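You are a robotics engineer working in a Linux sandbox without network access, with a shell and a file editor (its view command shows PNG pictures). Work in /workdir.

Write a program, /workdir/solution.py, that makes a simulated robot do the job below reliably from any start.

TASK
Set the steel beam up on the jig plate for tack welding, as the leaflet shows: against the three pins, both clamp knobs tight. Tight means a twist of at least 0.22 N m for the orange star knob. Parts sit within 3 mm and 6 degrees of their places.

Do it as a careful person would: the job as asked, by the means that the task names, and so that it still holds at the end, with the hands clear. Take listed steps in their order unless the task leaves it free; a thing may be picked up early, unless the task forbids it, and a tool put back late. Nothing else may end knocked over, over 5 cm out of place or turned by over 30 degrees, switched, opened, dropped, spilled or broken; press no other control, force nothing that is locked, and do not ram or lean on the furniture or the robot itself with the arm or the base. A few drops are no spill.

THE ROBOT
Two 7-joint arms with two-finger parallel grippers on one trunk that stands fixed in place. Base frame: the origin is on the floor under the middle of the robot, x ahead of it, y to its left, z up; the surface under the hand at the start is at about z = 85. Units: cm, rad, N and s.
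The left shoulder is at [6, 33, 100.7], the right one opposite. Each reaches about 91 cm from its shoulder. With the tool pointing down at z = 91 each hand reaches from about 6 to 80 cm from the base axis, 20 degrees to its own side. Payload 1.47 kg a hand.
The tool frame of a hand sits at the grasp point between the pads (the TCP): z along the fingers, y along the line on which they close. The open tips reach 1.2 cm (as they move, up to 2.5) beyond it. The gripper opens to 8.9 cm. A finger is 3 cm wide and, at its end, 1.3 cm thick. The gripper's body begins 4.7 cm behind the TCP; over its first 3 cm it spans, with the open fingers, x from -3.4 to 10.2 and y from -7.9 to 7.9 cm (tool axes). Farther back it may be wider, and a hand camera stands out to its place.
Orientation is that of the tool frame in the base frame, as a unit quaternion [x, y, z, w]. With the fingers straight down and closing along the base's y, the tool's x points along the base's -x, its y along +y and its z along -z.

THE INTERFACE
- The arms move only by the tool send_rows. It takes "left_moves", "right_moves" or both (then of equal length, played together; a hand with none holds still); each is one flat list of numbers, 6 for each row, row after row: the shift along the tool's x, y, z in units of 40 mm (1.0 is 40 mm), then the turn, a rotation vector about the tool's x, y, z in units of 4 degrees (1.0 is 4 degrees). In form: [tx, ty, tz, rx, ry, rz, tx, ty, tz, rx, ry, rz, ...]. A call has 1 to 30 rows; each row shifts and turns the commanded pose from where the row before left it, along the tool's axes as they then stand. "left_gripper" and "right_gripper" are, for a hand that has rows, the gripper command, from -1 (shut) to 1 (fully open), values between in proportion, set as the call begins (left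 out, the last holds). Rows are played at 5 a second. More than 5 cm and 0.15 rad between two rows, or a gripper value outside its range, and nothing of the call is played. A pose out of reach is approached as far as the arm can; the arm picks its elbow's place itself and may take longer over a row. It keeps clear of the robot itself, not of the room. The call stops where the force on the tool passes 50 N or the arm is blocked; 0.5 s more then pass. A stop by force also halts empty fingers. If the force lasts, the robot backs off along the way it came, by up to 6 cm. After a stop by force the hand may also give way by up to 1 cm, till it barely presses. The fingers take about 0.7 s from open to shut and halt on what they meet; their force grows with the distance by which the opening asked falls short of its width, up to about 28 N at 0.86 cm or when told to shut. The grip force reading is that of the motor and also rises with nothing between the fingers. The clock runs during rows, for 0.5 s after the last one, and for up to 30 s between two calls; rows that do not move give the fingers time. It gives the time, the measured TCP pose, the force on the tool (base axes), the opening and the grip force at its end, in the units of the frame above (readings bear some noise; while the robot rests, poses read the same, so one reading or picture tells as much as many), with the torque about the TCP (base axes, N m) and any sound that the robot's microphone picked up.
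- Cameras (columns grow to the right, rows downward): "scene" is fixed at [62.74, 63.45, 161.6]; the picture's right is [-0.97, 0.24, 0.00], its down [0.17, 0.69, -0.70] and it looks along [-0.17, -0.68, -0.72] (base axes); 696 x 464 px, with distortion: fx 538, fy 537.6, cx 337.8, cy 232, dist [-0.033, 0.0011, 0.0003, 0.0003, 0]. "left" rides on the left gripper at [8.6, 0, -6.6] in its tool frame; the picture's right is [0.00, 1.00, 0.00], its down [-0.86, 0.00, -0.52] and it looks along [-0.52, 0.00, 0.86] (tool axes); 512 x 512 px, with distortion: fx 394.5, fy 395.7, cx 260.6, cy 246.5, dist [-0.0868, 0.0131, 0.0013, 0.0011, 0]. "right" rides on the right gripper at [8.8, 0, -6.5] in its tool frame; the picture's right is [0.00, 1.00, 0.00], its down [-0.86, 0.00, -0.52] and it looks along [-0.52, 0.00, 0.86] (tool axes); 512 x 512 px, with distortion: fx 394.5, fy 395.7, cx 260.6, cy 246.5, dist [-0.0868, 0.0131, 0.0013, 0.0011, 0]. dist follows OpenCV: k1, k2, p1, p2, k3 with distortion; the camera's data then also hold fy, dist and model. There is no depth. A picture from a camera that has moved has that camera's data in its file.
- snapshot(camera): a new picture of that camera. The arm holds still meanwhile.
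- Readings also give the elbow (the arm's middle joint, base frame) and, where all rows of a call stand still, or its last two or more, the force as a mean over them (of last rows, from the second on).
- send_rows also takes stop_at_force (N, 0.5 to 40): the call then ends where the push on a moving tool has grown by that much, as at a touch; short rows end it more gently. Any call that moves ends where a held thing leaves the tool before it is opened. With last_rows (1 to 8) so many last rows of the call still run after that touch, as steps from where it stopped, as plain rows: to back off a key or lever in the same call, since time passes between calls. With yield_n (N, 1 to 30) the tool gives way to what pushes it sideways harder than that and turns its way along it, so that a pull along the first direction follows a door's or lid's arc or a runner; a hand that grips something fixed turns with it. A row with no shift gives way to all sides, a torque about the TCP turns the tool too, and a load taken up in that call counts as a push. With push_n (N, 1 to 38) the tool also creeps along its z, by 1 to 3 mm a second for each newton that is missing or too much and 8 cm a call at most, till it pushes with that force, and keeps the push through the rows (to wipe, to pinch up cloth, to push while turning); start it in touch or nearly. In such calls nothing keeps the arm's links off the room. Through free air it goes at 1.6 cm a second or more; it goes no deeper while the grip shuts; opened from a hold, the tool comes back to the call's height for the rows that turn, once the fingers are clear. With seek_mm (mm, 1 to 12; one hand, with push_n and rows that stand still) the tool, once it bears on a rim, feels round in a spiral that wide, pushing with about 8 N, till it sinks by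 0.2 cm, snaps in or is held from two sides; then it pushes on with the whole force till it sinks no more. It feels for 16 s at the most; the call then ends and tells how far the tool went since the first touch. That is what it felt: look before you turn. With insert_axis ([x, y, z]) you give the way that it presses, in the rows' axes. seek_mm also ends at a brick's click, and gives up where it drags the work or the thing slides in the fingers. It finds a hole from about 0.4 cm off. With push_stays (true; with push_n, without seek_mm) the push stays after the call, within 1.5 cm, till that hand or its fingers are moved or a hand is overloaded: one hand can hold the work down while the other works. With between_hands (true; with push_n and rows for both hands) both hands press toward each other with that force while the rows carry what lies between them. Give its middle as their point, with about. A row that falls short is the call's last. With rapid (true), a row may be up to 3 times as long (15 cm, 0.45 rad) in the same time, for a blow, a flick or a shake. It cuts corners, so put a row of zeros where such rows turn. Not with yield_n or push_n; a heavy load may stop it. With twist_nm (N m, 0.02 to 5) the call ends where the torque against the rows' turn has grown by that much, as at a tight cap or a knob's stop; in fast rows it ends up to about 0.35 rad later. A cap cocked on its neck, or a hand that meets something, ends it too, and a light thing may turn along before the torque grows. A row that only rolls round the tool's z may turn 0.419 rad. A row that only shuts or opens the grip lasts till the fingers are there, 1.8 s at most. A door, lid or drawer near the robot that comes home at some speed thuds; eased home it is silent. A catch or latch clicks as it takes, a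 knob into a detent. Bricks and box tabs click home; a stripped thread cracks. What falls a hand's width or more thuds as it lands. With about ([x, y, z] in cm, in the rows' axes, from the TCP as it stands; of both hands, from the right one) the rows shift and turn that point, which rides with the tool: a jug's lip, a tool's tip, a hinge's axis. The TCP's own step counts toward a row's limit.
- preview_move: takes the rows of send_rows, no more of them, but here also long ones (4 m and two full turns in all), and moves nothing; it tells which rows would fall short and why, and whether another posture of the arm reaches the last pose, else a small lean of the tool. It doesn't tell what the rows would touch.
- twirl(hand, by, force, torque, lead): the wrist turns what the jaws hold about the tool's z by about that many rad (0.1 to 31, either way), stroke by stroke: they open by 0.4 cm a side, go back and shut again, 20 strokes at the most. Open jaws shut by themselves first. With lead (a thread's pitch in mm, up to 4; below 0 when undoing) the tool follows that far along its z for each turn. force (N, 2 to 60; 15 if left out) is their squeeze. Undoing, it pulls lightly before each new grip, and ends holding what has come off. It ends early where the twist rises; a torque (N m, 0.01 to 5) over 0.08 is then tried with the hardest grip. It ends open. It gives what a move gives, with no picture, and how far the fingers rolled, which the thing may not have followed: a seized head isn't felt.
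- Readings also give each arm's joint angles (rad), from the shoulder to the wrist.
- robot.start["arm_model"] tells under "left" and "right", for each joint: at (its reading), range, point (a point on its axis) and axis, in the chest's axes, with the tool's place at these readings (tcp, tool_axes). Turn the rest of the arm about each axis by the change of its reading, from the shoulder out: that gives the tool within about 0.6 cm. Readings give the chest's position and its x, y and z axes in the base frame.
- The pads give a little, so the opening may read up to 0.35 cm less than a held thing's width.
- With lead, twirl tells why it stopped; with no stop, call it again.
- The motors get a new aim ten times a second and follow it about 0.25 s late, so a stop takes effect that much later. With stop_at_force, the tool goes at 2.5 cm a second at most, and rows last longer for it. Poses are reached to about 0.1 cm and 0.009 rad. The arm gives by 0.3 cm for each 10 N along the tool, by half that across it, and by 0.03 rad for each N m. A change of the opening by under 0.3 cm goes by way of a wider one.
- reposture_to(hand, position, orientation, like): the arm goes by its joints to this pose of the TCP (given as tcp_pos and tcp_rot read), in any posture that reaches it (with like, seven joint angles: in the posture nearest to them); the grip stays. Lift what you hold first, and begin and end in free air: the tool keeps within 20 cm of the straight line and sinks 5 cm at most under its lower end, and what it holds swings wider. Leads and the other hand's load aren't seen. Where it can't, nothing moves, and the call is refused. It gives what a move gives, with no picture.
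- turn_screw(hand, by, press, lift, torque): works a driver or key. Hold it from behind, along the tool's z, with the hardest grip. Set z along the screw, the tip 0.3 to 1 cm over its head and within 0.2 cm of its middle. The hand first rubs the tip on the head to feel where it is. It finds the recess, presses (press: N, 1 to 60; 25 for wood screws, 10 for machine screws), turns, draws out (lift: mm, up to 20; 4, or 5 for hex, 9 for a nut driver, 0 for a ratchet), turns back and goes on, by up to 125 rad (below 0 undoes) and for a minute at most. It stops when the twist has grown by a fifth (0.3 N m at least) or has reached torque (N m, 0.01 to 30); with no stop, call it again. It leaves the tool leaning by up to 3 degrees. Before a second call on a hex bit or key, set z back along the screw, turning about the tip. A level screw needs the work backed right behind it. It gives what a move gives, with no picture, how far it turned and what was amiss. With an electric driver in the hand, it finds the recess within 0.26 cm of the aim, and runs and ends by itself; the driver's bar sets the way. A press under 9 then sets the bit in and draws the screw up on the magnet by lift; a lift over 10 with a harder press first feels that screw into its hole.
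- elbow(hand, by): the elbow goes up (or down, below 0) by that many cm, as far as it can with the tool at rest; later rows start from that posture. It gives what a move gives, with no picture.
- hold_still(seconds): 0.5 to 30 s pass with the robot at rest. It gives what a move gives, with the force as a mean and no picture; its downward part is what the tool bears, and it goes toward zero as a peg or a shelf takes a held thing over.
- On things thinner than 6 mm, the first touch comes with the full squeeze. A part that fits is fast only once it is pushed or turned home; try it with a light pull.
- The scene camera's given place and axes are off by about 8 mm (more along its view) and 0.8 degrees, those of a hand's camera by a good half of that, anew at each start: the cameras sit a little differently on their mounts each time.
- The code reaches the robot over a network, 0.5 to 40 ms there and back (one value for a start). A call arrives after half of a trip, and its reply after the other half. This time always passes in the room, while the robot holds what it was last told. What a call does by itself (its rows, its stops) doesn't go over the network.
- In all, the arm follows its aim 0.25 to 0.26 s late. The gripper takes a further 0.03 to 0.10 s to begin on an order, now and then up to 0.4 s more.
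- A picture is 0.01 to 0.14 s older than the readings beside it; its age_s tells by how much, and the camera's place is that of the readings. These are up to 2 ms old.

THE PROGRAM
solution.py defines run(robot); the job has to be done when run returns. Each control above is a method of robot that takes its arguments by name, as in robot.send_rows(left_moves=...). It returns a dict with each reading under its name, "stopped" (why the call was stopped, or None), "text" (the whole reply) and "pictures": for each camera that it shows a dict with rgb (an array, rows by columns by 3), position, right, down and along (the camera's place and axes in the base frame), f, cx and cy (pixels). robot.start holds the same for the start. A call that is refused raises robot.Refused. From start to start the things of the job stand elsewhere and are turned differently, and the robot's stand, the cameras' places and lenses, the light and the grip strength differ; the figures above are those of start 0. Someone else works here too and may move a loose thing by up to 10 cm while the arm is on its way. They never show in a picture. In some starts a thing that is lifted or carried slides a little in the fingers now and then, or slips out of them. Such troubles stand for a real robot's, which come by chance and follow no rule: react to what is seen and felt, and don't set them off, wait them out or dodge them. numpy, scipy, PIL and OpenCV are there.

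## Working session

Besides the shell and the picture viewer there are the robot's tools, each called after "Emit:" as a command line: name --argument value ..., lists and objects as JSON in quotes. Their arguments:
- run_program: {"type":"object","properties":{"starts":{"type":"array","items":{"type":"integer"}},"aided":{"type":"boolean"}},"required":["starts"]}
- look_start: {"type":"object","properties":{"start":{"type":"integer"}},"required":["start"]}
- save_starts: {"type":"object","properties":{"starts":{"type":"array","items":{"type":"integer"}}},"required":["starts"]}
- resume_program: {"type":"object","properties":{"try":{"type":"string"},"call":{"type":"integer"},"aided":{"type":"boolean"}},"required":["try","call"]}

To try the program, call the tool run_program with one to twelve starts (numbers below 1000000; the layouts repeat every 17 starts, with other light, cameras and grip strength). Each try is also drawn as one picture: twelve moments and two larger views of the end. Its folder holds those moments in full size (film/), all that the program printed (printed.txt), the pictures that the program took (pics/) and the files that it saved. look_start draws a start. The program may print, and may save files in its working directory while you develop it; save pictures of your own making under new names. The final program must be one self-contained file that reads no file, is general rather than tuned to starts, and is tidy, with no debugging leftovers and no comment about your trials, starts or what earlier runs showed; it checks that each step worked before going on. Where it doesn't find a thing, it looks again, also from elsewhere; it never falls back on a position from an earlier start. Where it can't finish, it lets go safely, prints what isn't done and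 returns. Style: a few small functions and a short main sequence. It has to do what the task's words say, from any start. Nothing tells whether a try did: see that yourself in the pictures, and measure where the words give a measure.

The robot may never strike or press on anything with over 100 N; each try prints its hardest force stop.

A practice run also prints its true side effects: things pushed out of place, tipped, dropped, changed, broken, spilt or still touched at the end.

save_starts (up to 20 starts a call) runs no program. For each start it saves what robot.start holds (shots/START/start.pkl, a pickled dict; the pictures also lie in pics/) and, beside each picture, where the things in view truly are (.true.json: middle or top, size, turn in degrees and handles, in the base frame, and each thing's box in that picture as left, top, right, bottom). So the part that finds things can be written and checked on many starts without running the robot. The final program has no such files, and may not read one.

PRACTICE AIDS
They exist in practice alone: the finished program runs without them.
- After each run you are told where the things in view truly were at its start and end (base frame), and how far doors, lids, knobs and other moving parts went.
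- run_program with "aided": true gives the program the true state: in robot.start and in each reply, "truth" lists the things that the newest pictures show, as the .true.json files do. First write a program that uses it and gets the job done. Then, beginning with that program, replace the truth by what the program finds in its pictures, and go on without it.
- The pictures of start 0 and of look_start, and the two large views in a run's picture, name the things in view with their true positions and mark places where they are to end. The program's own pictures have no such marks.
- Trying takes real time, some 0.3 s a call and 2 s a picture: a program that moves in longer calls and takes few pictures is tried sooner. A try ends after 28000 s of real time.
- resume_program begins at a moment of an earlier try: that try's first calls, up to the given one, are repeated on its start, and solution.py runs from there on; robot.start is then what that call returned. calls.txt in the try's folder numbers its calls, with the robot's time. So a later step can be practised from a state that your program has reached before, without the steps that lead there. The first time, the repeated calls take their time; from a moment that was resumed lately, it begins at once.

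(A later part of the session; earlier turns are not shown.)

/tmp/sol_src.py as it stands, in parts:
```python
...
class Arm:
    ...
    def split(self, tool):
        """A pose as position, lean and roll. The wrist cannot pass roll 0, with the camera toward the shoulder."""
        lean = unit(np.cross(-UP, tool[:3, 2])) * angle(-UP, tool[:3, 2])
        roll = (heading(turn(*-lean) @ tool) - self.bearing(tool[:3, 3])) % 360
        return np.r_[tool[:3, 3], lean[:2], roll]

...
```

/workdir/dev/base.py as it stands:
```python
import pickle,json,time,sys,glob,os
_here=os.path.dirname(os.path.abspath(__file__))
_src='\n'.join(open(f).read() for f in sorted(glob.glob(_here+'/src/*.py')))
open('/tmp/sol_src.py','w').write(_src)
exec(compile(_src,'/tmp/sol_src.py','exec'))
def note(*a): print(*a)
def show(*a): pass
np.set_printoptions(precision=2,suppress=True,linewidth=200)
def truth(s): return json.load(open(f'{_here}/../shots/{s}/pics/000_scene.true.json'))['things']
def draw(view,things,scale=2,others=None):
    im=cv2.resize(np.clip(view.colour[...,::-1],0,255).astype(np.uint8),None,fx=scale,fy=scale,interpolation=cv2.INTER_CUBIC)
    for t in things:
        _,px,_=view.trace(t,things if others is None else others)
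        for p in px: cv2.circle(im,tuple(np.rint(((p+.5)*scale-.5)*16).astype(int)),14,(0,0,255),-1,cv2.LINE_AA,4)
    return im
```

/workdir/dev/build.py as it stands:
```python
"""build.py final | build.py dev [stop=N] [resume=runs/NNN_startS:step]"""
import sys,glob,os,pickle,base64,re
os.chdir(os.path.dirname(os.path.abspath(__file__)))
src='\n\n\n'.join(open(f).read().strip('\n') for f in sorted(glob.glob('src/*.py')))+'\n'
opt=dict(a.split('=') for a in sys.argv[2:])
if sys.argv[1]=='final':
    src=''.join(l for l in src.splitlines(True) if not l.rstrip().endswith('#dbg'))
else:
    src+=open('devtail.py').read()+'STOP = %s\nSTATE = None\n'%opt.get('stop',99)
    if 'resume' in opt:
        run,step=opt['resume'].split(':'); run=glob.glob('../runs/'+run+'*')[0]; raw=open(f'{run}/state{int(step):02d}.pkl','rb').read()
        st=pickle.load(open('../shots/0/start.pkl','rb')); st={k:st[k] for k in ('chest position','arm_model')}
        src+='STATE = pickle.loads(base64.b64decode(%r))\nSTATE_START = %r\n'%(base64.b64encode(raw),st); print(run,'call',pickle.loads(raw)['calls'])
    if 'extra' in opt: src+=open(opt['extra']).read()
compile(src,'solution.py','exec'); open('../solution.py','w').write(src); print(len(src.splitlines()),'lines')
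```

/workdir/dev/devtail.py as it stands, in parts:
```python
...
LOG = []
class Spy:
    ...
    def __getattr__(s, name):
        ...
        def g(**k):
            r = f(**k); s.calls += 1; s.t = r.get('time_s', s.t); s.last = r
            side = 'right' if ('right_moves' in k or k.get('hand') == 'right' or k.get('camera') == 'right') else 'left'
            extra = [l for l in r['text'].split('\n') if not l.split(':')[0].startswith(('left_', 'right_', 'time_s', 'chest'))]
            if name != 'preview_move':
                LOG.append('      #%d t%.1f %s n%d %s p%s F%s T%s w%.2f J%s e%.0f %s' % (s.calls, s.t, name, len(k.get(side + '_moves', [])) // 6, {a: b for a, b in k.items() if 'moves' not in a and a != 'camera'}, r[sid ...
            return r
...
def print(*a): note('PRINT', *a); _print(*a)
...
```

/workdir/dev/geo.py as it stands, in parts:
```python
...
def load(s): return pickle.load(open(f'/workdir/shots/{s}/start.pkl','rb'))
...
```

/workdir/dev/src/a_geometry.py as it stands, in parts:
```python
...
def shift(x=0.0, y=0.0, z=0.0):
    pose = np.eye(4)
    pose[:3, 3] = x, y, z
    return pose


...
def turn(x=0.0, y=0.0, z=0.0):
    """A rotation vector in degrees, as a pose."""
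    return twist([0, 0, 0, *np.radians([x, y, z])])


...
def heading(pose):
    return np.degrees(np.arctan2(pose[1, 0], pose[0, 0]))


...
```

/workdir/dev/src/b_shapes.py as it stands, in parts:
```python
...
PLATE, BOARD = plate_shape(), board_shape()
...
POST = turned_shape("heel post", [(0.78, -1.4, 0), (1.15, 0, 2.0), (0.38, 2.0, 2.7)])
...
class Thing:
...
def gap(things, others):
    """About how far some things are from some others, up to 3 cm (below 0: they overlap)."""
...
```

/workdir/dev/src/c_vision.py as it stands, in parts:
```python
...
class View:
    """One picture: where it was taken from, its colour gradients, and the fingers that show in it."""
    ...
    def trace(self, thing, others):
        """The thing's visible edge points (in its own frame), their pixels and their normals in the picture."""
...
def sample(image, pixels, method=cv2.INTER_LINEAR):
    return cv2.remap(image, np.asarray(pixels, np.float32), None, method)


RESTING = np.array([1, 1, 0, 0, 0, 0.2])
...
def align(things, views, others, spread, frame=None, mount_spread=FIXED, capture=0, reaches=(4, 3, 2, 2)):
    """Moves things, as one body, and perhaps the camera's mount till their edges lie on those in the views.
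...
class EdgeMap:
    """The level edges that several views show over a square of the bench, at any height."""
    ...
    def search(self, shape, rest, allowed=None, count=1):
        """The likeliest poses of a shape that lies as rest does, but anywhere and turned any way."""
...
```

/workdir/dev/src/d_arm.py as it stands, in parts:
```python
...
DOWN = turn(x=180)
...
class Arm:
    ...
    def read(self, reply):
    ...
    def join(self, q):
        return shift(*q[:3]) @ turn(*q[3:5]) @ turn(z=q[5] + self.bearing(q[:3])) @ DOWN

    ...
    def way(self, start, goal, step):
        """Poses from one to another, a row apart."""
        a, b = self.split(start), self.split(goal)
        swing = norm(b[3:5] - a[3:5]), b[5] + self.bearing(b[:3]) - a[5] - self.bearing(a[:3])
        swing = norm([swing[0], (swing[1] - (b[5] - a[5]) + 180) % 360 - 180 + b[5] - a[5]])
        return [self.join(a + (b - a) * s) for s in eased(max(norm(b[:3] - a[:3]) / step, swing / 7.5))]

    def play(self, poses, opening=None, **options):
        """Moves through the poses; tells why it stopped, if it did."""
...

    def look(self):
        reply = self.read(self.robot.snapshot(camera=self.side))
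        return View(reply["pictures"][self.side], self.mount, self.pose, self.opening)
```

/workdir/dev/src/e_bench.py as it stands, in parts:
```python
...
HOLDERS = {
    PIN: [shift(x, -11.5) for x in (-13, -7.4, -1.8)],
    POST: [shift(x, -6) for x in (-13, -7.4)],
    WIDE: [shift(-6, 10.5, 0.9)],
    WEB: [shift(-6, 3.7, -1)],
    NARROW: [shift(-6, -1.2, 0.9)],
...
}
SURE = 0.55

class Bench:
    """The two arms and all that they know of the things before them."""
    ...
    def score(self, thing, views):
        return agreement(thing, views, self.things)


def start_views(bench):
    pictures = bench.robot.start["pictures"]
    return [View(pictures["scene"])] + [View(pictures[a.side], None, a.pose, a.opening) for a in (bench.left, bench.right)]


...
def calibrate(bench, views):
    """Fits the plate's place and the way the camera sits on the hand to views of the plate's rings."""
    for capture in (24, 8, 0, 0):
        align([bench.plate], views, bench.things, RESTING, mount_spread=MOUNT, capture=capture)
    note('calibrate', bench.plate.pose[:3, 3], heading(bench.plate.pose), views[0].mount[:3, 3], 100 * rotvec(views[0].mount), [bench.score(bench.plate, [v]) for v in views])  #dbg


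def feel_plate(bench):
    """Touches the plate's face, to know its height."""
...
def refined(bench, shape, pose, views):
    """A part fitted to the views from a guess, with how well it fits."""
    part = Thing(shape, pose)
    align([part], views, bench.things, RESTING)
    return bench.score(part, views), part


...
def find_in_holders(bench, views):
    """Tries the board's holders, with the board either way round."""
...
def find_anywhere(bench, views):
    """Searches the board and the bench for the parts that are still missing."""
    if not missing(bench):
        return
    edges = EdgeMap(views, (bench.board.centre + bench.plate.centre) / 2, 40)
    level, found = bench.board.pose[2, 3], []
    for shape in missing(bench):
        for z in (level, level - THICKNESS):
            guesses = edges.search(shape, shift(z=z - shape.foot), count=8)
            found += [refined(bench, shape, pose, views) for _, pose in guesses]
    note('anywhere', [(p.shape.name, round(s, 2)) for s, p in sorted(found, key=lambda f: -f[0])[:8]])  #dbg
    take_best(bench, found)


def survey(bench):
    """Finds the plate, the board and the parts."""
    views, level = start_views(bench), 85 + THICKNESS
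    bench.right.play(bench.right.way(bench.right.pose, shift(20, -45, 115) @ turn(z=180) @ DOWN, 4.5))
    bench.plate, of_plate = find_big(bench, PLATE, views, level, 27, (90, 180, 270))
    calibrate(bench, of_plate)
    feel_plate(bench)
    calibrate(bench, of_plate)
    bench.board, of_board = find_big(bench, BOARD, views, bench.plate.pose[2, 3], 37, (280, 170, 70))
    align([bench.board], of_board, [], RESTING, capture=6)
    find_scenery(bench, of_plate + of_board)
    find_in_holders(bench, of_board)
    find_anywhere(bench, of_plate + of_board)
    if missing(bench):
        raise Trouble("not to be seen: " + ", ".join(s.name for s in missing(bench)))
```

```bash
cd /workdir/dev; python - <<'E'
p='src/d_arm.py'; s=open(p).read()
s=s.replace('''        reply = self.read(self.robot.snapshot(camera=self.side))
        return View(reply["pictures"][self.side], self.mount, self.pose, self.opening)
''','''        picture = self.robot.snapshot(camera=self.side)["pictures"][self.side]
        return View(picture, self.mount, self.pose, self.opening)
''')
open(p,'w').write(s)
p='devtail.py'; s=open(p).read()
s=s.replace("            if name != 'preview_move':","            if name == 'snapshot': LOG.append('      #%d snapshot %s age %s' % (s.calls, np.round(r['pictures'][side]['position'], 3).tolist(), r['pictures'][side].get('age_s')))\n            elif name != 'preview_move':")
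open(p,'w').write(s)
E
python build.py dev stop=5
```

```text
1147 lines
```

Emit:
run_program --starts '[13]'

```text
start 13: the program ran to its end; ended at 46 s after 18 calls; force stops 0; side effects: none; picture: runs/008_start13/film.png
truly, at the start (base frame, cm): jig plate middle [66.5, 31.9, 87.8], turned 132.0 degrees; black locating pin middle [48.8, 22.6, 87.8], turned -135.0 degrees; black locating pin middle [44.8, 18.7, 87.8], turned -135.0 degrees; black locating pin middle [40.9, 14.7, 87.8], turned -135.0 degrees; wide flange middle [59.4, 2.1, 88.2], turned -135.0 degrees; notched web middle [54.6, 6.9, 88.2], turned -135.0 degrees; blued gusset middle [49.5, -7.1, 87.6], turned -45.0 degrees; blued gusset middle [46.0, -10.6, 87.6], turned -45.0 degrees; narrow flange middle [51.1, 10.4, 88.2], turned -135.0 degrees; silver heel post middle [69.6, 11.9, 87.1], turned -85.0 degrees; gold clamp strap middle [41.4, 1.0, 88.2], turned -135.0 degrees; silver heel post middle [64.1, 14.4, 87.1], turned 147.0 degrees; gold clamp strap middle [37.9, -2.5, 88.2], turned -135.0 degrees; orange star knob middle [35.9, 9.3, 88.3], turned -135.0 degrees; orange star knob middle [31.1, 4.5, 88.3], turned -135.0 degrees; jig parts board middle [47.7, 5.3, 86.7], turned -135.0 degrees
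truly, at the end (base frame, cm): jig plate middle [66.5, 31.9, 87.8], turned 132.0 degrees; black locating pin middle [48.8, 22.6, 87.8], turned -135.0 degrees; black locating pin middle [44.8, 18.7, 87.8], turned -135.0 degrees; black locating pin middle [40.9, 14.7, 87.8], turned -135.0 degrees; wide flange middle [59.4, 2.1, 88.2], turned -135.0 degrees; notched web middle [54.6, 6.9, 88.2], turned -135.0 degrees; blued gusset middle [49.5, -7.1, 87.6], turned -45.0 degrees; blued gusset middle [46.0, -10.6, 87.6], turned -45.0 degrees; narrow flange middle [51.1, 10.4, 88.2], turned -135.0 degrees; silver heel post middle [69.6, 11.9, 87.1], turned -85.0 degrees; gold clamp strap middle [41.4, 1.0, 88.2], turned -135.0 degrees; silver heel post middle [64.1, 14.4, 87.1], turned 147.0 degrees; gold clamp strap middle [37.9, -2.5, 88.2], turned -135.0 degrees; orange star knob middle [35.9, 9.3, 88.3], turned -135.0 degrees; orange star knob middle [31.1, 4.5, 88.3], turned -135.0 degrees; jig parts board middle [47.7, 5.3, 86.7], turned -135.0 degrees
run
    try: _run(SPY)
         ~~~~^^^^^
  File "solution.py", line 1082, in run
    survey(bench)
    ~~~~~~^^^^^^^
  File "solution.py", line 1136, in survey
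    else: _survey(bench)
          ~~~~~~~^^^^^^^
  File "solution.py", line 854, in survey
    raise Trouble("not to be seen: " + ", ".join(s.name for s in missing(bench)))
<run_path>.Trouble: not to be seen: heel post, gusset, star knob

end t 46.20 calls 18 real 115.69 cpu 37.12
```

```bash
cd /workdir; cat runs/008*/log.txt | cut -c1-330
```

```text
      #1 t6.8 send_rows n30 {} p[27.13, -30.61, 113.59] F[0.2, 0.2, -0.4] T[0.02, 0.0, -0.03] w8.89 J[-0.2, -0.9, 0.1, 2.2, 0.1, 1.8, 0.3] e124 right joints allow a turn about the tool's z of: [4.538, -5.585]
      #2 t11.3 send_rows n20 {} p[19.91, -44.97, 115.1] F[-0.5, -0.3, 0.5] T[-0.04, -0.02, 0.01] w8.89 J[-1.2, -1.0, 0.2, 2.2, 0.2, 1.9, 2.1] e122 right joints allow a turn about the tool's z of: [2.443, -6.283]
travel 0 13
      #3 t17.9 send_rows n13 {'left_gripper': 1.0} p[66.18, 25.85, 103.48] F[-0.2, -0.7, -0.6] T[-0.01, 0.03, 0.01] w8.87 J[0.6, 0.6, -0.8, 1.2, 0.4, 1.5, -1.7] e123 left joints allow a turn about the tool's z of: [1.396, -5.061]
      #4 snapshot [65.94, 17.22, 110.13] age 0.04
find_big jig plate [66.47 32.57 86.96] 132.67 0.97
travel 0 14
      #5 t22.5 send_rows n14 {'left_gripper': 1.0} p[71.57, 32.63, 103.73] F[0.2, 0.6, -0.9] T[0.0, -0.01, -0.03] w8.87 J[0.3, 0.9, -0.9, 0.6, 0.7, 1.8, -0.2] e115 left joints allow a turn about the tool's z of: [2.967, -3.316]
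      #6 snapshot [80.22, 32.59, 110.37] age 0.028
travel 0 14
      #7 t26.0 send_rows n14 {'left_gripper': 1.0} p[66.52, 37.65, 103.59] F[-0.6, 0.3, 1.0] T[0.0, 0.05, -0.01] w8.87 J[0.6, 0.8, -1.3, 1.2, 0.8, 1.7, 1.1] e120 left joints allow a turn about the tool's z of: [4.363, -2.094]
      #8 snapshot [66.56, 46.34, 110.22] age 0.023
calibrate [66.57 31.95 87.  ] 131.94 [-0.   -0.48 -0.4 ] [ 0.07 -0.3   1.2 ] (0.96 0.94 0.96)
travel 0 4
      #9 t28.2 send_rows n4 {'left_gripper': -1.0} p[57.87, 34.25, 94.94] F[-0.4, -0.7, -0.5] T[0.01, 0.01, 0.0] w0.00 J[1.1, 0.7, -1.5, 1.8, 0.7, 1.3, 1.0] e122 left joints allow a turn about the tool's z of: [4.363, -2.269]
      #10 t29.4 send_rows n3 {} p[57.79, 34.25, 91.39] F[-0.3, 0.0, 0.4] T[-0.01, -0.01, 0.0] w0.00 J[1.1, 0.8, -1.4, 1.9, 0.8, 1.3, 1.0] e121 left joints allow a turn about the tool's z of: [4.363, -2.269]
      #11 t32.0 send_rows n16 {'stop_at_force': 3} p[57.82, 34.29, 89.34] F[0.1, 1.1, 1.0] T[-0.01, -0.01, 0.02] w0.00 J[1.1, 0.8, -1.4, 1.9, 0.8, 1.2, 0.9] e121 left joints allow a turn about the tool's z of: [4.363, -2.269] | stopped in row 11 (left hand): the force on the tool changed by as much as was asked; the commanded po
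feel 86.97 [0.1 1.1 1. ] [ 57.82  34.29  89.34   0.08   0.08 265.42]
      #12 t33.2 send_rows n3 {} p[57.81, 34.3, 94.13] F[0.3, 0.4, 0.0] T[0.0, -0.02, -0.01] w0.00 J[1.1, 0.7, -1.5, 1.8, 0.7, 1.3, 1.0] e122 left joints allow a turn about the tool's z of: [4.363, -2.269]
calibrate [66.57 31.95 86.97] 131.64 [ 0.07 -0.5  -0.37] [ 0.05 -0.57  1.66] (0.96 0.94 0.96)
travel 0 8
      #13 t38.0 send_rows n8 {'left_gripper': 1.0} p[51.92, 14.18, 112.57] F[0.3, 0.6, 0.1] T[0.03, -0.03, -0.03] w8.91 J[1.6, 0.6, -1.7, 1.4, 0.6, 1.7, 1.1] e126 left joints allow a turn about the tool's z of: [4.538, -2.269]
      #14 snapshot [55.54, 22.05, 119.24] age 0.053
find_big parts board [47.76  5.39 87.11] 44.15 0.95
travel 0 16
      #15 t42.5 send_rows n16 {'left_gripper': 1.0} p[55.09, -1.79, 111.98] F[0.2, -0.3, -0.7] T[0.0, 0.02, -0.01] w8.91 J[1.0, 0.7, -0.9, 0.8, 0.6, 1.8, -0.4] e121 left joints allow a turn about the tool's z of: [2.793, -3.491]
      #16 snapshot [61.38, -7.66, 118.69] age 0.031
travel 0 15
      #17 t46.2 send_rows n15 {'left_gripper': 1.0} p[39.5, -0.67, 112.04] F[-0.4, 0.3, -0.3] T[-0.01, -0.03, 0.01] w8.91 J[1.6, 0.0, -0.8, 1.6, 0.0, 1.5, -1.7] e130 left joints allow a turn about the tool's z of: [1.222, -4.712]
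      #18 snapshot [32.56, -5.79, 118.74] age 0.035
line -20.40 0.57 -20.00
line 17.80 0.79 17.40
holders ((0.14 0.12 0.13 0.10 0.08 0.20 0.09 0.25 0.05 0.09 0.09 0.11 0.12 0.10) (0.78 0.82 0.80 0.15 0.12 0.53 0.61 0.79 0.56 0.53 0.77 0.74 0.53 0.54))
found locating pin [ -7.47 -11.53   0.  ] 0.00 0.82
found locating pin [ -1.86 -11.54   0.  ] 0.00 0.80
found narrow flange [-6.   -1.21  0.9 ] 0.14 0.79
found locating pin [-13.05 -11.52   0.  ] 0.00 0.78
found clamp strap [ 7.51 -0.51  1.4 ] 0.09 0.77
found clamp strap [12.52 -0.51  1.4 ] 0.03 0.74
found web [-6.03  3.68 -1.  ] 0.02 0.61
found gusset [ 7.51  9.97 -1.6 ] 0.36 0.56
anywhere ((wide flange 0.69) (star knob 0.54) (star knob 0.54) (heel post 0.53) (heel post 0.48) (wide flange 0.46) (wide flange 0.44) (gusset 0.44))
found wide flange [-7.33  0.77 -2.  ] 178.90 0.69
Traceback (most recent call last):
  File "solution.py", line 1141, in run
    try: _run(SPY)
         ~~~~^^^^^
  File "solution.py", line 1082, in run
    survey(bench)
    ~~~~~~^^^^^^^
  File "solution.py", line 1136, in survey
    else: _survey(bench)
          ~~~~~~~^^^^^^^
  File "solution.py", line 854, in survey
    raise Trouble("not to be seen: " + ", ".join(s.name for s in missing(bench)))
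<run_path>.Trouble: not to be seen: heel post, gusset, star knob

end t 46.20 calls 18 real 115.69 cpu 37.12
```

```bash
cd /workdir/dev; cat ../runs/008*/pics/004_left.json | head -c 900; echo; cat >> base.py <<'E'
def rundir(n): return glob.glob(f'{_here}/../runs/{n}*')[0]
def picture(run,call,cam='left'):
    f=f'{rundir(run)}/pics/{call:03d}_{cam}'; d=json.load(open(f+'.json')); d['rgb']=cv2.imread(f+'.png')[...,::-1].copy(); return d
def start_of(run): return pickle.load(open(f'{_here}/../shots/{int(rundir(run).split("start")[-1])%17}/start.pkl','rb'))
def rview(run,call,mount,opening=8.9,cam='left'):
    d=start_of(run); T=shift(*d[cam+'_tcp_pos']); T[:3,:3]=Rotation.from_quat(d[cam+'_tcp_rot']).as_matrix()
    rel=inv(View(d['pictures'][cam]).stated)@T; p=picture(run,call,cam)
    return View(p,mount,View(p).stated@rel,opening)
def fake(run):
    class R: start=start_of(run)
    return Bench(R)
E
cat > t8.py <<'E'
from base import *
b=fake('008'); m=b.left.mount
V=[rview('008',c,m) for c in (0,4,6,8,14,16,18)]
b.plate=Thing(PLATE,shift(66.5,31.9,86.97)@turn(z=132))
calibrate(b,V[1:4]); calibrate(b,V[0:4]);calibrate(b,V[0:4]); calibrate(b,V); calibrate(b,V)
b.board=Thing(BOARD,shift(47.7,5.3,86.97)@turn(z=-135)); align([b.board], V[4:], [], RESTING, capture=6); print(b.board.pose[:3,3],heading(b.board.pose))
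find_in_holders(b,V[4:])
b.parts=[Thing(s,b.board.pose@h) for s,hs in HOLDERS.items() for h in hs]
for p in b.parts:
    align([p],V[4:],b.things,RESTING); print(p.shape.name,[round(b.score(p,[v]),2) for v in V[4:]])
cv2.imwrite('../pics/a.png',np.hstack([draw(V[i],b.things) for i in (4,5)]))
E
python t8.py
```

```text
cat: '../runs/008*/pics/004_left.json': No such file or directory
Traceback (most recent call last):
  File "/workdir/dev/t8.py", line 3, in <module>
    V=[rview('008',c,m) for c in (0,4,6,8,14,16,18)]
       ~~~~~^^^^^^^^^^^
  File "/workdir/dev/base.py", line 22, in rview
    rel=inv(View(d['pictures'][cam]).stated)@T; p=picture(run,call,cam)
                                                  ~~~~~~~^^^^^^^^^^^^^^
  File "/workdir/dev/base.py", line 18, in picture
    f=f'{rundir(run)}/pics/{call:03d}_{cam}'; d=json.load(open(f+'.json')); d['rgb']=cv2.imread(f+'.png')[...,::-1].copy(); return d
                                                          ~~~~^^^^^^^^^^^
FileNotFoundError: [Errno 2] No such file or directory: '/workdir/dev/../runs/008_start13/pics/004_left.json'
```

View /workdir/pics/a.png

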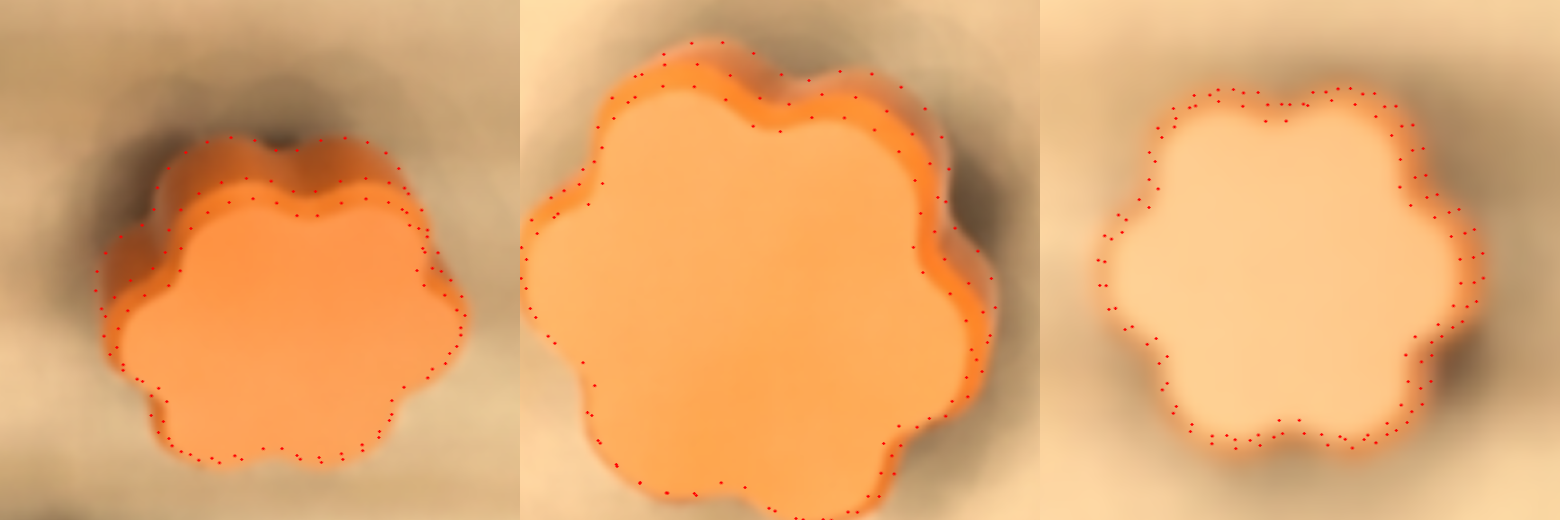

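```bash
cd /workdir/dev; ls ../runs/008*/pics ../runs/008*; cat ../runs/008*/calls.txt | cut -c1-150 | head -20; cat ../runs/008*/pics/000_left.json | tr -d ' \n' | head -c 700
```

```text
../runs/008_start13:
calls.txt
film
film.png
log.txt
pics
printed.txt
solution.py

../runs/008_start13/pics:
000_left.json
000_left.png
000_right.json
000_right.png
000_scene.json
000_scene.png
006_left.json
006_left.png
008_left.json
008_left.png
011_left.json
011_left.png
019_left.json
019_left.png
021_left.json
021_left.png
024_left.json
024_left.png
1 6.8 s send_rows
2 11.3 s send_rows
3 17.9 s send_rows
4 17.9 s snapshot
5 22.5 s send_rows
6 22.6 s snapshot
7 26.0 s send_rows
8 26.0 s snapshot
9 28.2 s send_rows
10 29.4 s send_rows
11 32.0 s send_rows
12 33.2 s send_rows
13 38.0 s send_rows
14 38.0 s snapshot
15 42.5 s send_rows
16 42.5 s snapshot
17 46.2 s send_rows
18 46.2 s snapshot
{"position":[20.6,26.1,125.02],"right":[-0.0,1.0,0.001],"down":[0.8553,-0.0005,0.5181],"along":[0.5181,0.0009,-0.8553],"f":394.5,"cx":260.6,"cy":246.5,"fy":395.7,"dist":[-0.0868,0.0131,0.0013,0.0011,0],"model":"radial","age_s":0.024}
```

```bash
cd /workdir/dev; python - <<'E'
p='base.py'; s=open(p).read()
s=s.replace("""    f=f'{rundir(run)}/pics/{call:03d}_{cam}'; d=""","""    snaps=[int(l.split()[0]) for l in open(rundir(run)+'/calls.txt') if 'snapshot' in l]
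    files=sorted(x[:-5] for x in glob.glob(rundir(run)+'/pics/*.json') if '/000_' not in x and 'true' not in x)
    f=files[snaps.index(call)-len(snaps)] if call else f'{rundir(run)}/pics/000_{cam}'; d=""")
open(p,'w').write(s)
E
python t8.py
```

```text
calibrate [66.57 31.95 86.97] 131.94216794029938 [-0.   -0.49 -0.37] [ 0.07 -0.3   1.21] [0.9615552646567268, 0.9366453762917415, 0.9551324552548076]
calibrate [66.57 31.95 86.97] 132.430784738716 [-0.11 -0.4  -0.39] [0.4  0.06 0.45] [0.9304616456914124, 0.9588024173050608, 0.9366334757493257, 0.9574325493047303]
calibrate [66.57 31.95 86.97] 132.4294679471855 [-0.11 -0.4  -0.39] [0.4  0.06 0.45] [0.930460546805358, 0.9588017120150234, 0.9366337217864399, 0.9574320701394924]
calibrate [66.57 31.95 86.97] 132.44033253418777 [-0.12 -0.38 -0.38] [0.44 0.09 0.44] [0.9513473503169885, 0.9588012044369075, 0.9307035120877023, 0.957429106370625, 0.0, 0.9344073580128266, 0.9222067172775905]
calibrate [66.57 31.95 86.97] 132.44278972109046 [-0.12 -0.38 -0.38] [0.44 0.09 0.44] [0.9513487255200551, 0.9587999700242361, 0.9307032349525656, 0.9574328451907681, 0.0, 0.934406788747879, 0.9222067246644502]
[47.79  5.34 86.97] -135.00154102064235
holders [[0.83, 0.85, 0.83, 0.2, 0.11, 0.67, 0.62, 0.79, 0.59, 0.56, 0.8, 0.8, 0.57, 0.58], [0.14, 0.13, 0.13, 0.1, 0.08, 0.21, 0.09, 0.26, 0.05, 0.09, 0.09, 0.12, 0.12, 0.12]]
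found locating pin [ -7.41 -11.55   0.  ] -3.116781369671391e-15 0.8458425533358579
found locating pin [-13.03 -11.54   0.  ] -3.116781369671391e-15 0.8329831997120953
found locating pin [ -1.8  -11.55   0.  ] -3.116781369671391e-15 0.8290879031756536
found clamp strap [ 7.51 -0.5   1.4 ] 0.01339913938575838 0.7969608291389818
found clamp strap [12.53 -0.51  1.4 ] 0.042342077084778815 0.7951571845966969
found narrow flange [-6.   -1.22  0.9 ] 0.19130395462111327 0.7930636910351908
found wide flange [-6.01 10.52  0.9 ] 0.10562329952744046 0.6650077905203794
found web [-6.02  3.69 -1.  ] 0.05592097141301376 0.6248906449516357
found gusset [ 7.5  10.01 -1.6 ] -0.8770876658433616 0.5899705548184627
found star knob [ 12.34 -11.3    0.  ] 0.318080744418247 0.5762083657046893
found star knob [  5.5  -11.28   0.  ] 0.009650590712054085 0.5668098641019118
found gusset [12.52 10.   -1.6 ] -0.9811567554586675 0.5647387582185145
locating pin [0.85, 0.74, 0.76]
locating pin [0.82, 0.72, 0.85]
locating pin [0.85, 0.66, 0.83]
heel post [0.23, 0.14, 0.21]
heel post [0.14, 0.07, 0.12]
wide flange [0.57, 0.76, 0.64]
web [0.62, 0.65, 0.58]
narrow flange [0.85, 0.69, 0.8]
gusset [0.58, 0.57, 0.55]
gusset [0.54, 0.54, 0.54]
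clamp strap [0.85, 0.72, 0.76]
clamp strap [0.87, 0.73, 0.73]
star knob [0.53, 0.53, 0.6]
star knob [0.53, 0.54, 0.61]
```

View /workdir/pics/a.png

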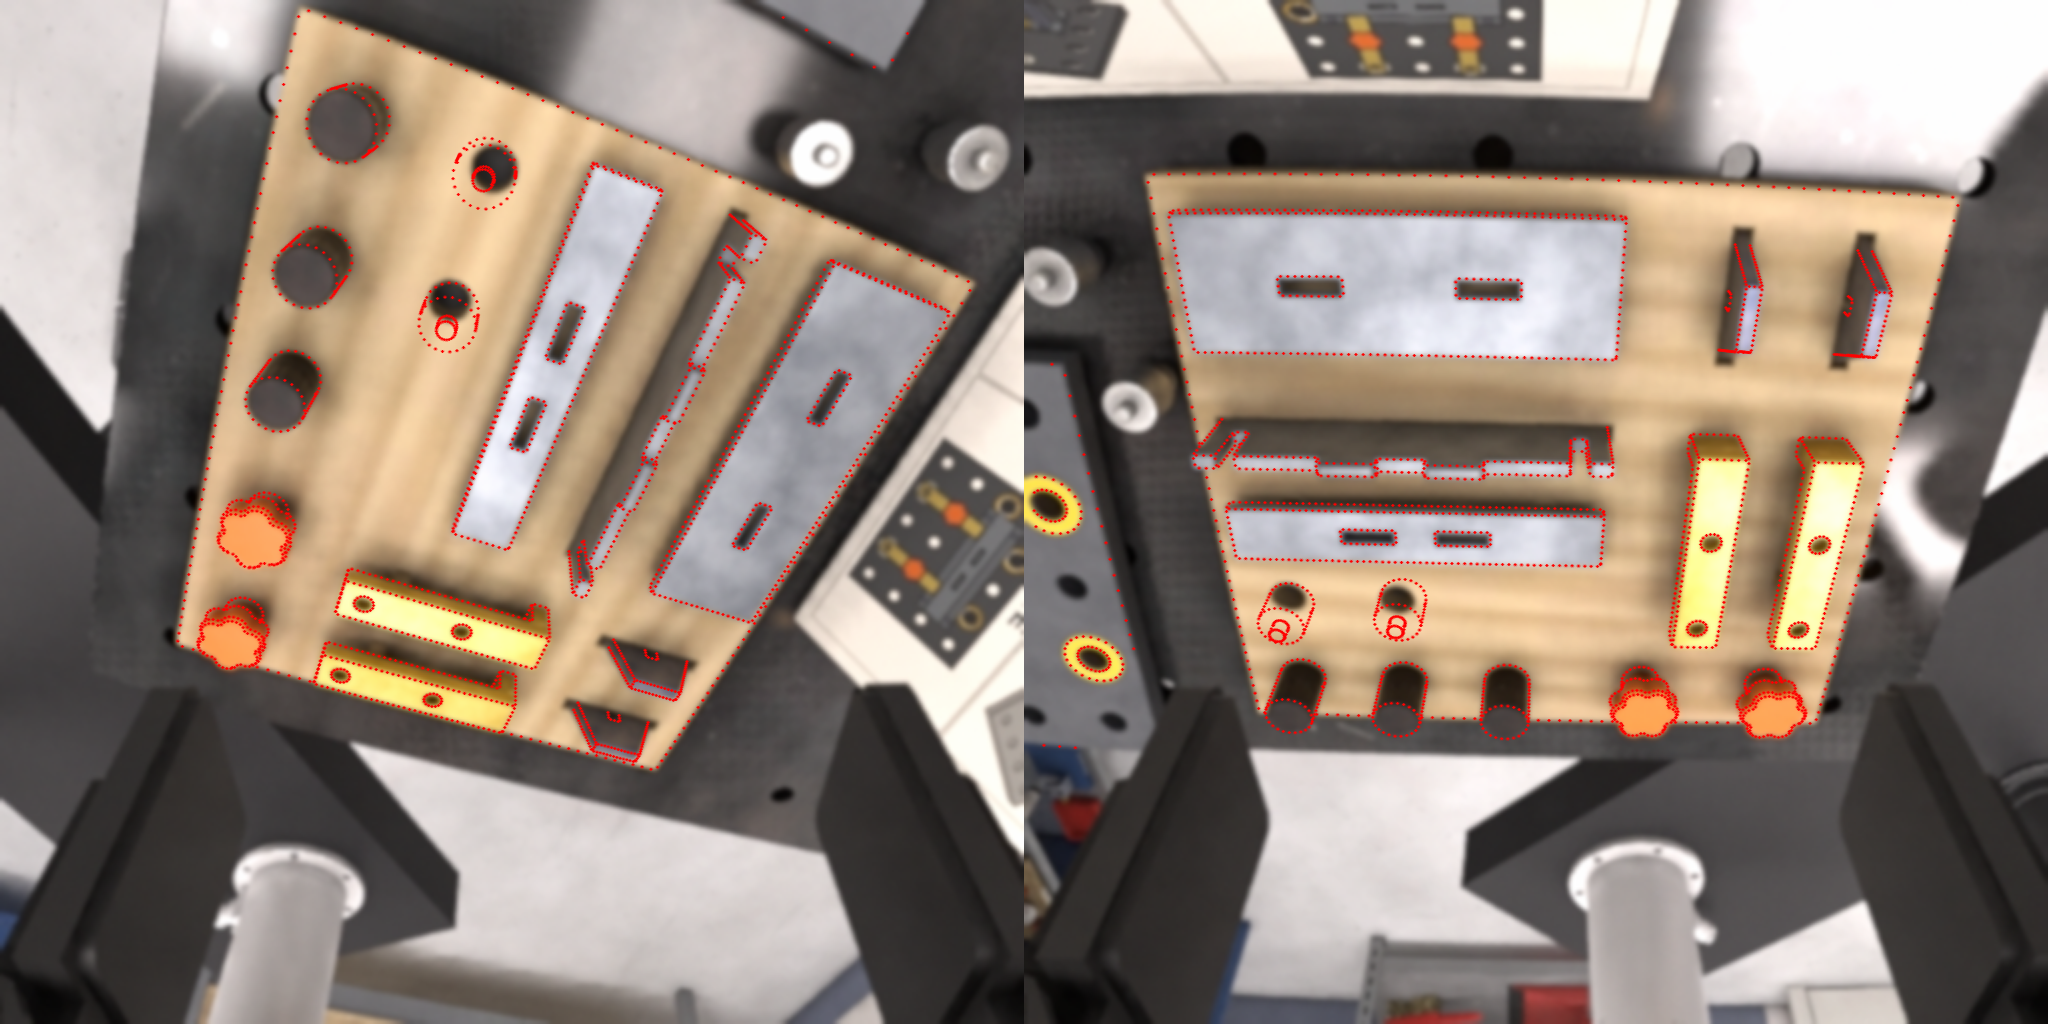

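```bash
cd /workdir/dev; cat > t9.py <<'E'
from base import *
note=lambda *a:0
import base; base.note=note
b=fake('008'); m=b.left.mount
V=[rview('008',c,m) for c in (0,4,6,8,14,16,18)]
b.plate=Thing(PLATE,shift(66.5,31.9,86.97)@turn(z=132))
calibrate(b,V[0:4])
b.board=Thing(BOARD,shift(47.7,5.3,86.97)@turn(z=-135)); align([b.board], V[4:], [], RESTING, capture=6)
def agr2(thing,views,others):
    out=[]
    for v in views:
        pts,px,nr=v.trace(thing,others)
        if len(px)<8: continue
        f=sample(v.edges,px[:,None]+nr[:,None]*np.array([-.8,0,.8])[:,None]); nx,ny=nr.T
        al=(f*np.c_[nx*nx-ny*ny,2*nx*ny][:,None]).sum(2); mag=norm(f,axis=2)
        out.append((np.sqrt(mag)*np.clip((al/(mag+1e-6)-.5)/.35,0,1)).max(1))
    o=np.concatenate(out+[[]]); return o.sum()/(len(o)+10)
true=[Thing(s,b.board.pose@h) for s,hs in HOLDERS.items() for h in hs if s is not POST]+[Thing(POST,shift(69.6,11.9,86.4)),Thing(POST,shift(64.1,14.4,86.4))]
for p in true:
    align([p],V[1:],b.things,RESTING); print(p.shape.name,p.pose[:3,3],'%.2f %.2f'%(b.score(p,V[1:]),agr2(p,V[1:],b.things)),[round(agr2(p,[v],b.things),2) for v in V[1:]])
t0=time.time(); edges=EdgeMap(V[1:],(b.board.centre+b.plate.centre)/2,40)
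for s in HOLDERS:
    r=[]
    for z in (86.97,84.97):
        for sc,T in edges.search(s,shift(z=z-s.foot),count=8):
            t=Thing(s,T); align([t],V[1:],b.things,RESTING)
            if gap([t],[b.board,b.plate])<-.3: continue
            tr=min(norm(t.centre-p.centre) for p in true if p.shape is s)<1.2
            r.append((round(agr2(t,V[1:],b.things),2),round(b.score(t,V[1:]),2),'T' if tr else 'f',round(sc,2)))
    print(s.name,sorted(r)[::-1][:5],round(time.time()-t0,1)); t0=time.time()
E
python t9.py | sed 's/np.float[0-9]*//g'
```

```text
locating pin [48.84 22.71 86.97] 0.85 0.81 [(0.0), (0.73), (0.61), (0.79), (0.66), (0.7)]
locating pin [44.87 18.74 86.97] 0.83 0.80 [(0.0), (0.56), (0.51), (0.78), (0.64), (0.76)]
locating pin [40.89 14.78 86.97] 0.83 0.80 [(0.0), (0.0), (0.0), (0.79), (0.62), (0.77)]
wide flange [59.47  2.14 87.87] 0.68 0.86 [(0.0), (0.0), (0.84), (0.86), (0.88), (0.77)]
web [54.64  6.98 85.97] 0.64 0.67 [(0.0), (0.0), (0.66), (0.66), (0.69), (0.59)]
narrow flange [51.15 10.43 87.87] 0.78 0.86 [(0.54), (0.6), (0.73), (0.92), (0.83), (0.77)]
gusset [49.56 -7.04 85.37] 0.59 0.56 [(0.0), (0.0), (0.0), (0.58), (0.5), (0.51)]
gusset [ 46.   -10.59  85.37] 0.58 0.58 [(0.0), (0.0), (0.0), (0.61), (0.5), (0.52)]
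clamp strap [42.12  0.39 88.37] 0.80 0.83 [(0.0), (0.0), (0.0), (0.82), (0.82), (0.78)]
clamp strap [38.57 -3.16 88.37] 0.79 0.85 [(0.0), (0.0), (0.0), (0.82), (0.81), (0.82)]
star knob [35.92  9.42 86.97] 0.58 0.62 [(0.0), (0.0), (0.0), (0.59), (0.59), (0.6)]
star knob [31.07  4.61 86.97] 0.58 0.61 [(0.0), (0.0), (0.0), (0.56), (0.56), (0.63)]
heel post [69.73 11.95 86.4 ] 0.64 0.66 [(0.0), (0.0), (0.65), (0.68), (0.53), (0.62)]
heel post [64.21 14.47 86.4 ] 0.74 0.72 [(0.0), (0.53), (0.63), (0.78), (0.65), (0.68)]
locating pin [((0.35), 0.26, 'f', 0.35), ((0.33), 0.2, 'f', 0.36), ((0.32), 0.24, 'f', 0.28), ((0.28), 0.25, 'f', 0.32), ((0.26), 0.22, 'f', 0.29)] 2.8
heel post [((0.72), 0.71, 'T', 0.57), ((0.66), 0.63, 'T', 0.62), ((0.4), 0.23, 'f', 0.2), ((0.32), 0.23, 'f', 0.2), ((0.32), 0.2, 'f', 0.29)] 4.7
wide flange [((0.59), 0.48, 'T', 0.37), ((0.55), 0.39, 'f', 0.35), ((0.52), 0.33, 'f', 0.29), ((0.51), 0.37, 'f', 0.3), ((0.5), 0.36, 'f', 0.31)] 7.9
web [((0.49), 0.31, 'f', 0.3), ((0.45), 0.33, 'f', 0.31), ((0.44), 0.33, 'f', 0.32), ((0.44), 0.28, 'f', 0.29), ((0.42), 0.34, 'f', 0.3)] 11.7
narrow flange [((0.69), 0.52, 'T', 0.45), ((0.67), 0.55, 'f', 0.37), ((0.66), 0.55, 'f', 0.36), ((0.65), 0.51, 'f', 0.36), ((0.64), 0.47, 'f', 0.4)] 6.1
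gusset [((0.4), 0.39, 'f', 0.5), ((0.4), 0.38, 'f', 0.51), ((0.4), 0.36, 'f', 0.48), ((0.4), 0.27, 'f', 0.48), ((0.39), 0.36, 'f', 0.48)] 2.1
clamp strap [((0.84), 0.79, 'T', 0.78), ((0.83), 0.8, 'T', 0.77), ((0.65), 0.59, 'T', 0.55), ((0.65), 0.58, 'T', 0.54), ((0.64), 0.59, 'f', 0.6)] 8.4
star knob [((0.62), 0.58, 'T', 0.5), ((0.62), 0.57, 'T', 0.51), ((0.35), 0.35, 'f', 0.31), ((0.34), 0.27, 'f', 0.23), ((0.34), 0.26, 'f', 0.22)] 2.5
```

```bash
cd /workdir/dev; python - <<'E'
p='src/e_bench.py'; s=open(p).read()
s=s.replace("SURE = 0.55","SURE = 0.47")
s=s.replace("View(pictures[a.side], None, a.pose, a.opening)","View(pictures[a.side], a.mount, a.pose, a.opening)")
s=s.replace("""    bench.right.play(bench.right.way(bench.right.pose, shift(20, -45, 115) @ turn(z=180) @ DOWN, 4.5))
""","""    bench.right.park()
""")
s=s.replace("""    calibrate(bench, of_plate)
    feel_plate(bench)
    calibrate(bench, of_plate)
""","""    calibrate(bench, of_plate)
    feel_plate(bench)
    calibrate(bench, of_plate + views[1:2])
""")
s=s.replace("for capture in (24, 8, 0, 0):","for capture in (24, 8, 0):")
s=s.replace("""            found += [refined(bench, shape, pose, views) for _, pose in guesses]
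""","""            found += [refined(bench, shape, pose, views) for _, pose in guesses
                      if gap([Thing(shape, pose)], [bench.board, bench.plate]) > -0.3]
""")
open(p,'w').write(s)
p='src/d_arm.py'; s=open(p).read()
s=s.replace('''    def look(self):''','''    def park(self):
        """Draws the hand back, high over its own side of the bench."""
        rest = self.join(np.r_[self.shoulder + [16, 12 * np.sign(self.shoulder[1]), 14], 0, 0, self.split(self.pose)[5]])
        self.play(self.way(self.pose, rest, 4.5))

    def look(self):''')
open(p,'w').write(s)
p='devtail.py'; s=open(p).read()
s=s.replace("('left_', 'right_', 'time_s', 'chest')","('left_', 'right_', 'time_s', 'chest', 'left joints allow', 'right joints allow')")
s=s.replace("' | '.join(extra)","' | '.join(extra).replace('the force on the tool changed by as much as was asked; the commanded pose now lies on the row\\'s line, as far along as the tool got', 'touch')")
open(p,'w').write(s)
E
python build.py dev stop=5
```

```text
1153 lines
```

Emit:
run_program --starts '[13]'

```text
start 13: the program ran to its end; ended at 170 s after 108 calls; force stops 0; side effects: none; picture: runs/009_start13/film.png
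truly, at the start (base frame, cm): jig plate middle [66.5, 31.9, 87.8], turned 132.0 degrees; black locating pin middle [48.8, 22.6, 87.8], turned -135.0 degrees; black locating pin middle [44.8, 18.7, 87.8], turned -135.0 degrees; black locating pin middle [40.9, 14.7, 87.8], turned -135.0 degrees; wide flange middle [59.4, 2.1, 88.2], turned -135.0 degrees; notched web middle [54.6, 6.9, 88.2], turned -135.0 degrees; blued gusset middle [49.5, -7.1, 87.6], turned -45.0 degrees; blued gusset middle [46.0, -10.6, 87.6], turned -45.0 degrees; narrow flange middle [51.1, 10.4, 88.2], turned -135.0 degrees; silver heel post middle [69.6, 11.9, 87.1], turned -85.0 degrees; gold clamp strap middle [41.4, 1.0, 88.2], turned -135.0 degrees; silver heel post middle [64.1, 14.4, 87.1], turned 147.0 degrees; gold clamp strap middle [37.9, -2.5, 88.2], turned -135.0 degrees; orange star knob middle [35.9, 9.3, 88.3], turned -135.0 degrees; orange star knob middle [31.1, 4.5, 88.3], turned -135.0 degrees; jig parts board middle [47.7, 5.3, 86.7], turned -135.0 degrees
truly, at the end (base frame, cm): jig plate middle [66.5, 31.9, 87.8], turned 132.0 degrees; black locating pin middle [71.4, 22.8, 87.7], turned -136.0 degrees; black locating pin middle [57.6, 30.5, 87.7], turned -124.0 degrees; black locating pin middle [64.4, 23.1, 87.7], turned -124.0 degrees; wide flange middle [64.0, 29.5, 87.2], turned -47.0 degrees; notched web middle [64.0, 29.6, 89.7], turned -47.0 degrees; narrow flange middle [51.1, 10.4, 88.2], turned -135.0 degrees; gold clamp strap middle [41.4, 1.0, 88.2], turned -135.0 degrees; silver heel post middle [64.1, 14.4, 87.1], turned 147.0 degrees; gold clamp strap middle [37.9, -2.5, 88.2], turned -135.0 degrees; orange star knob middle [35.9, 9.3, 88.3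], turned -135.0 degrees; orange star knob middle [31.1, 4.5, 88.3], turned -135.0 degrees; jig parts board middle [47.7, 5.3, 86.7], turned -135.0 degrees; jig leaflet middle [79.2, -1.4, 98.3], turned -135.0 degrees
end t 169.60 calls 108 real 316.54 cpu 25.95
```

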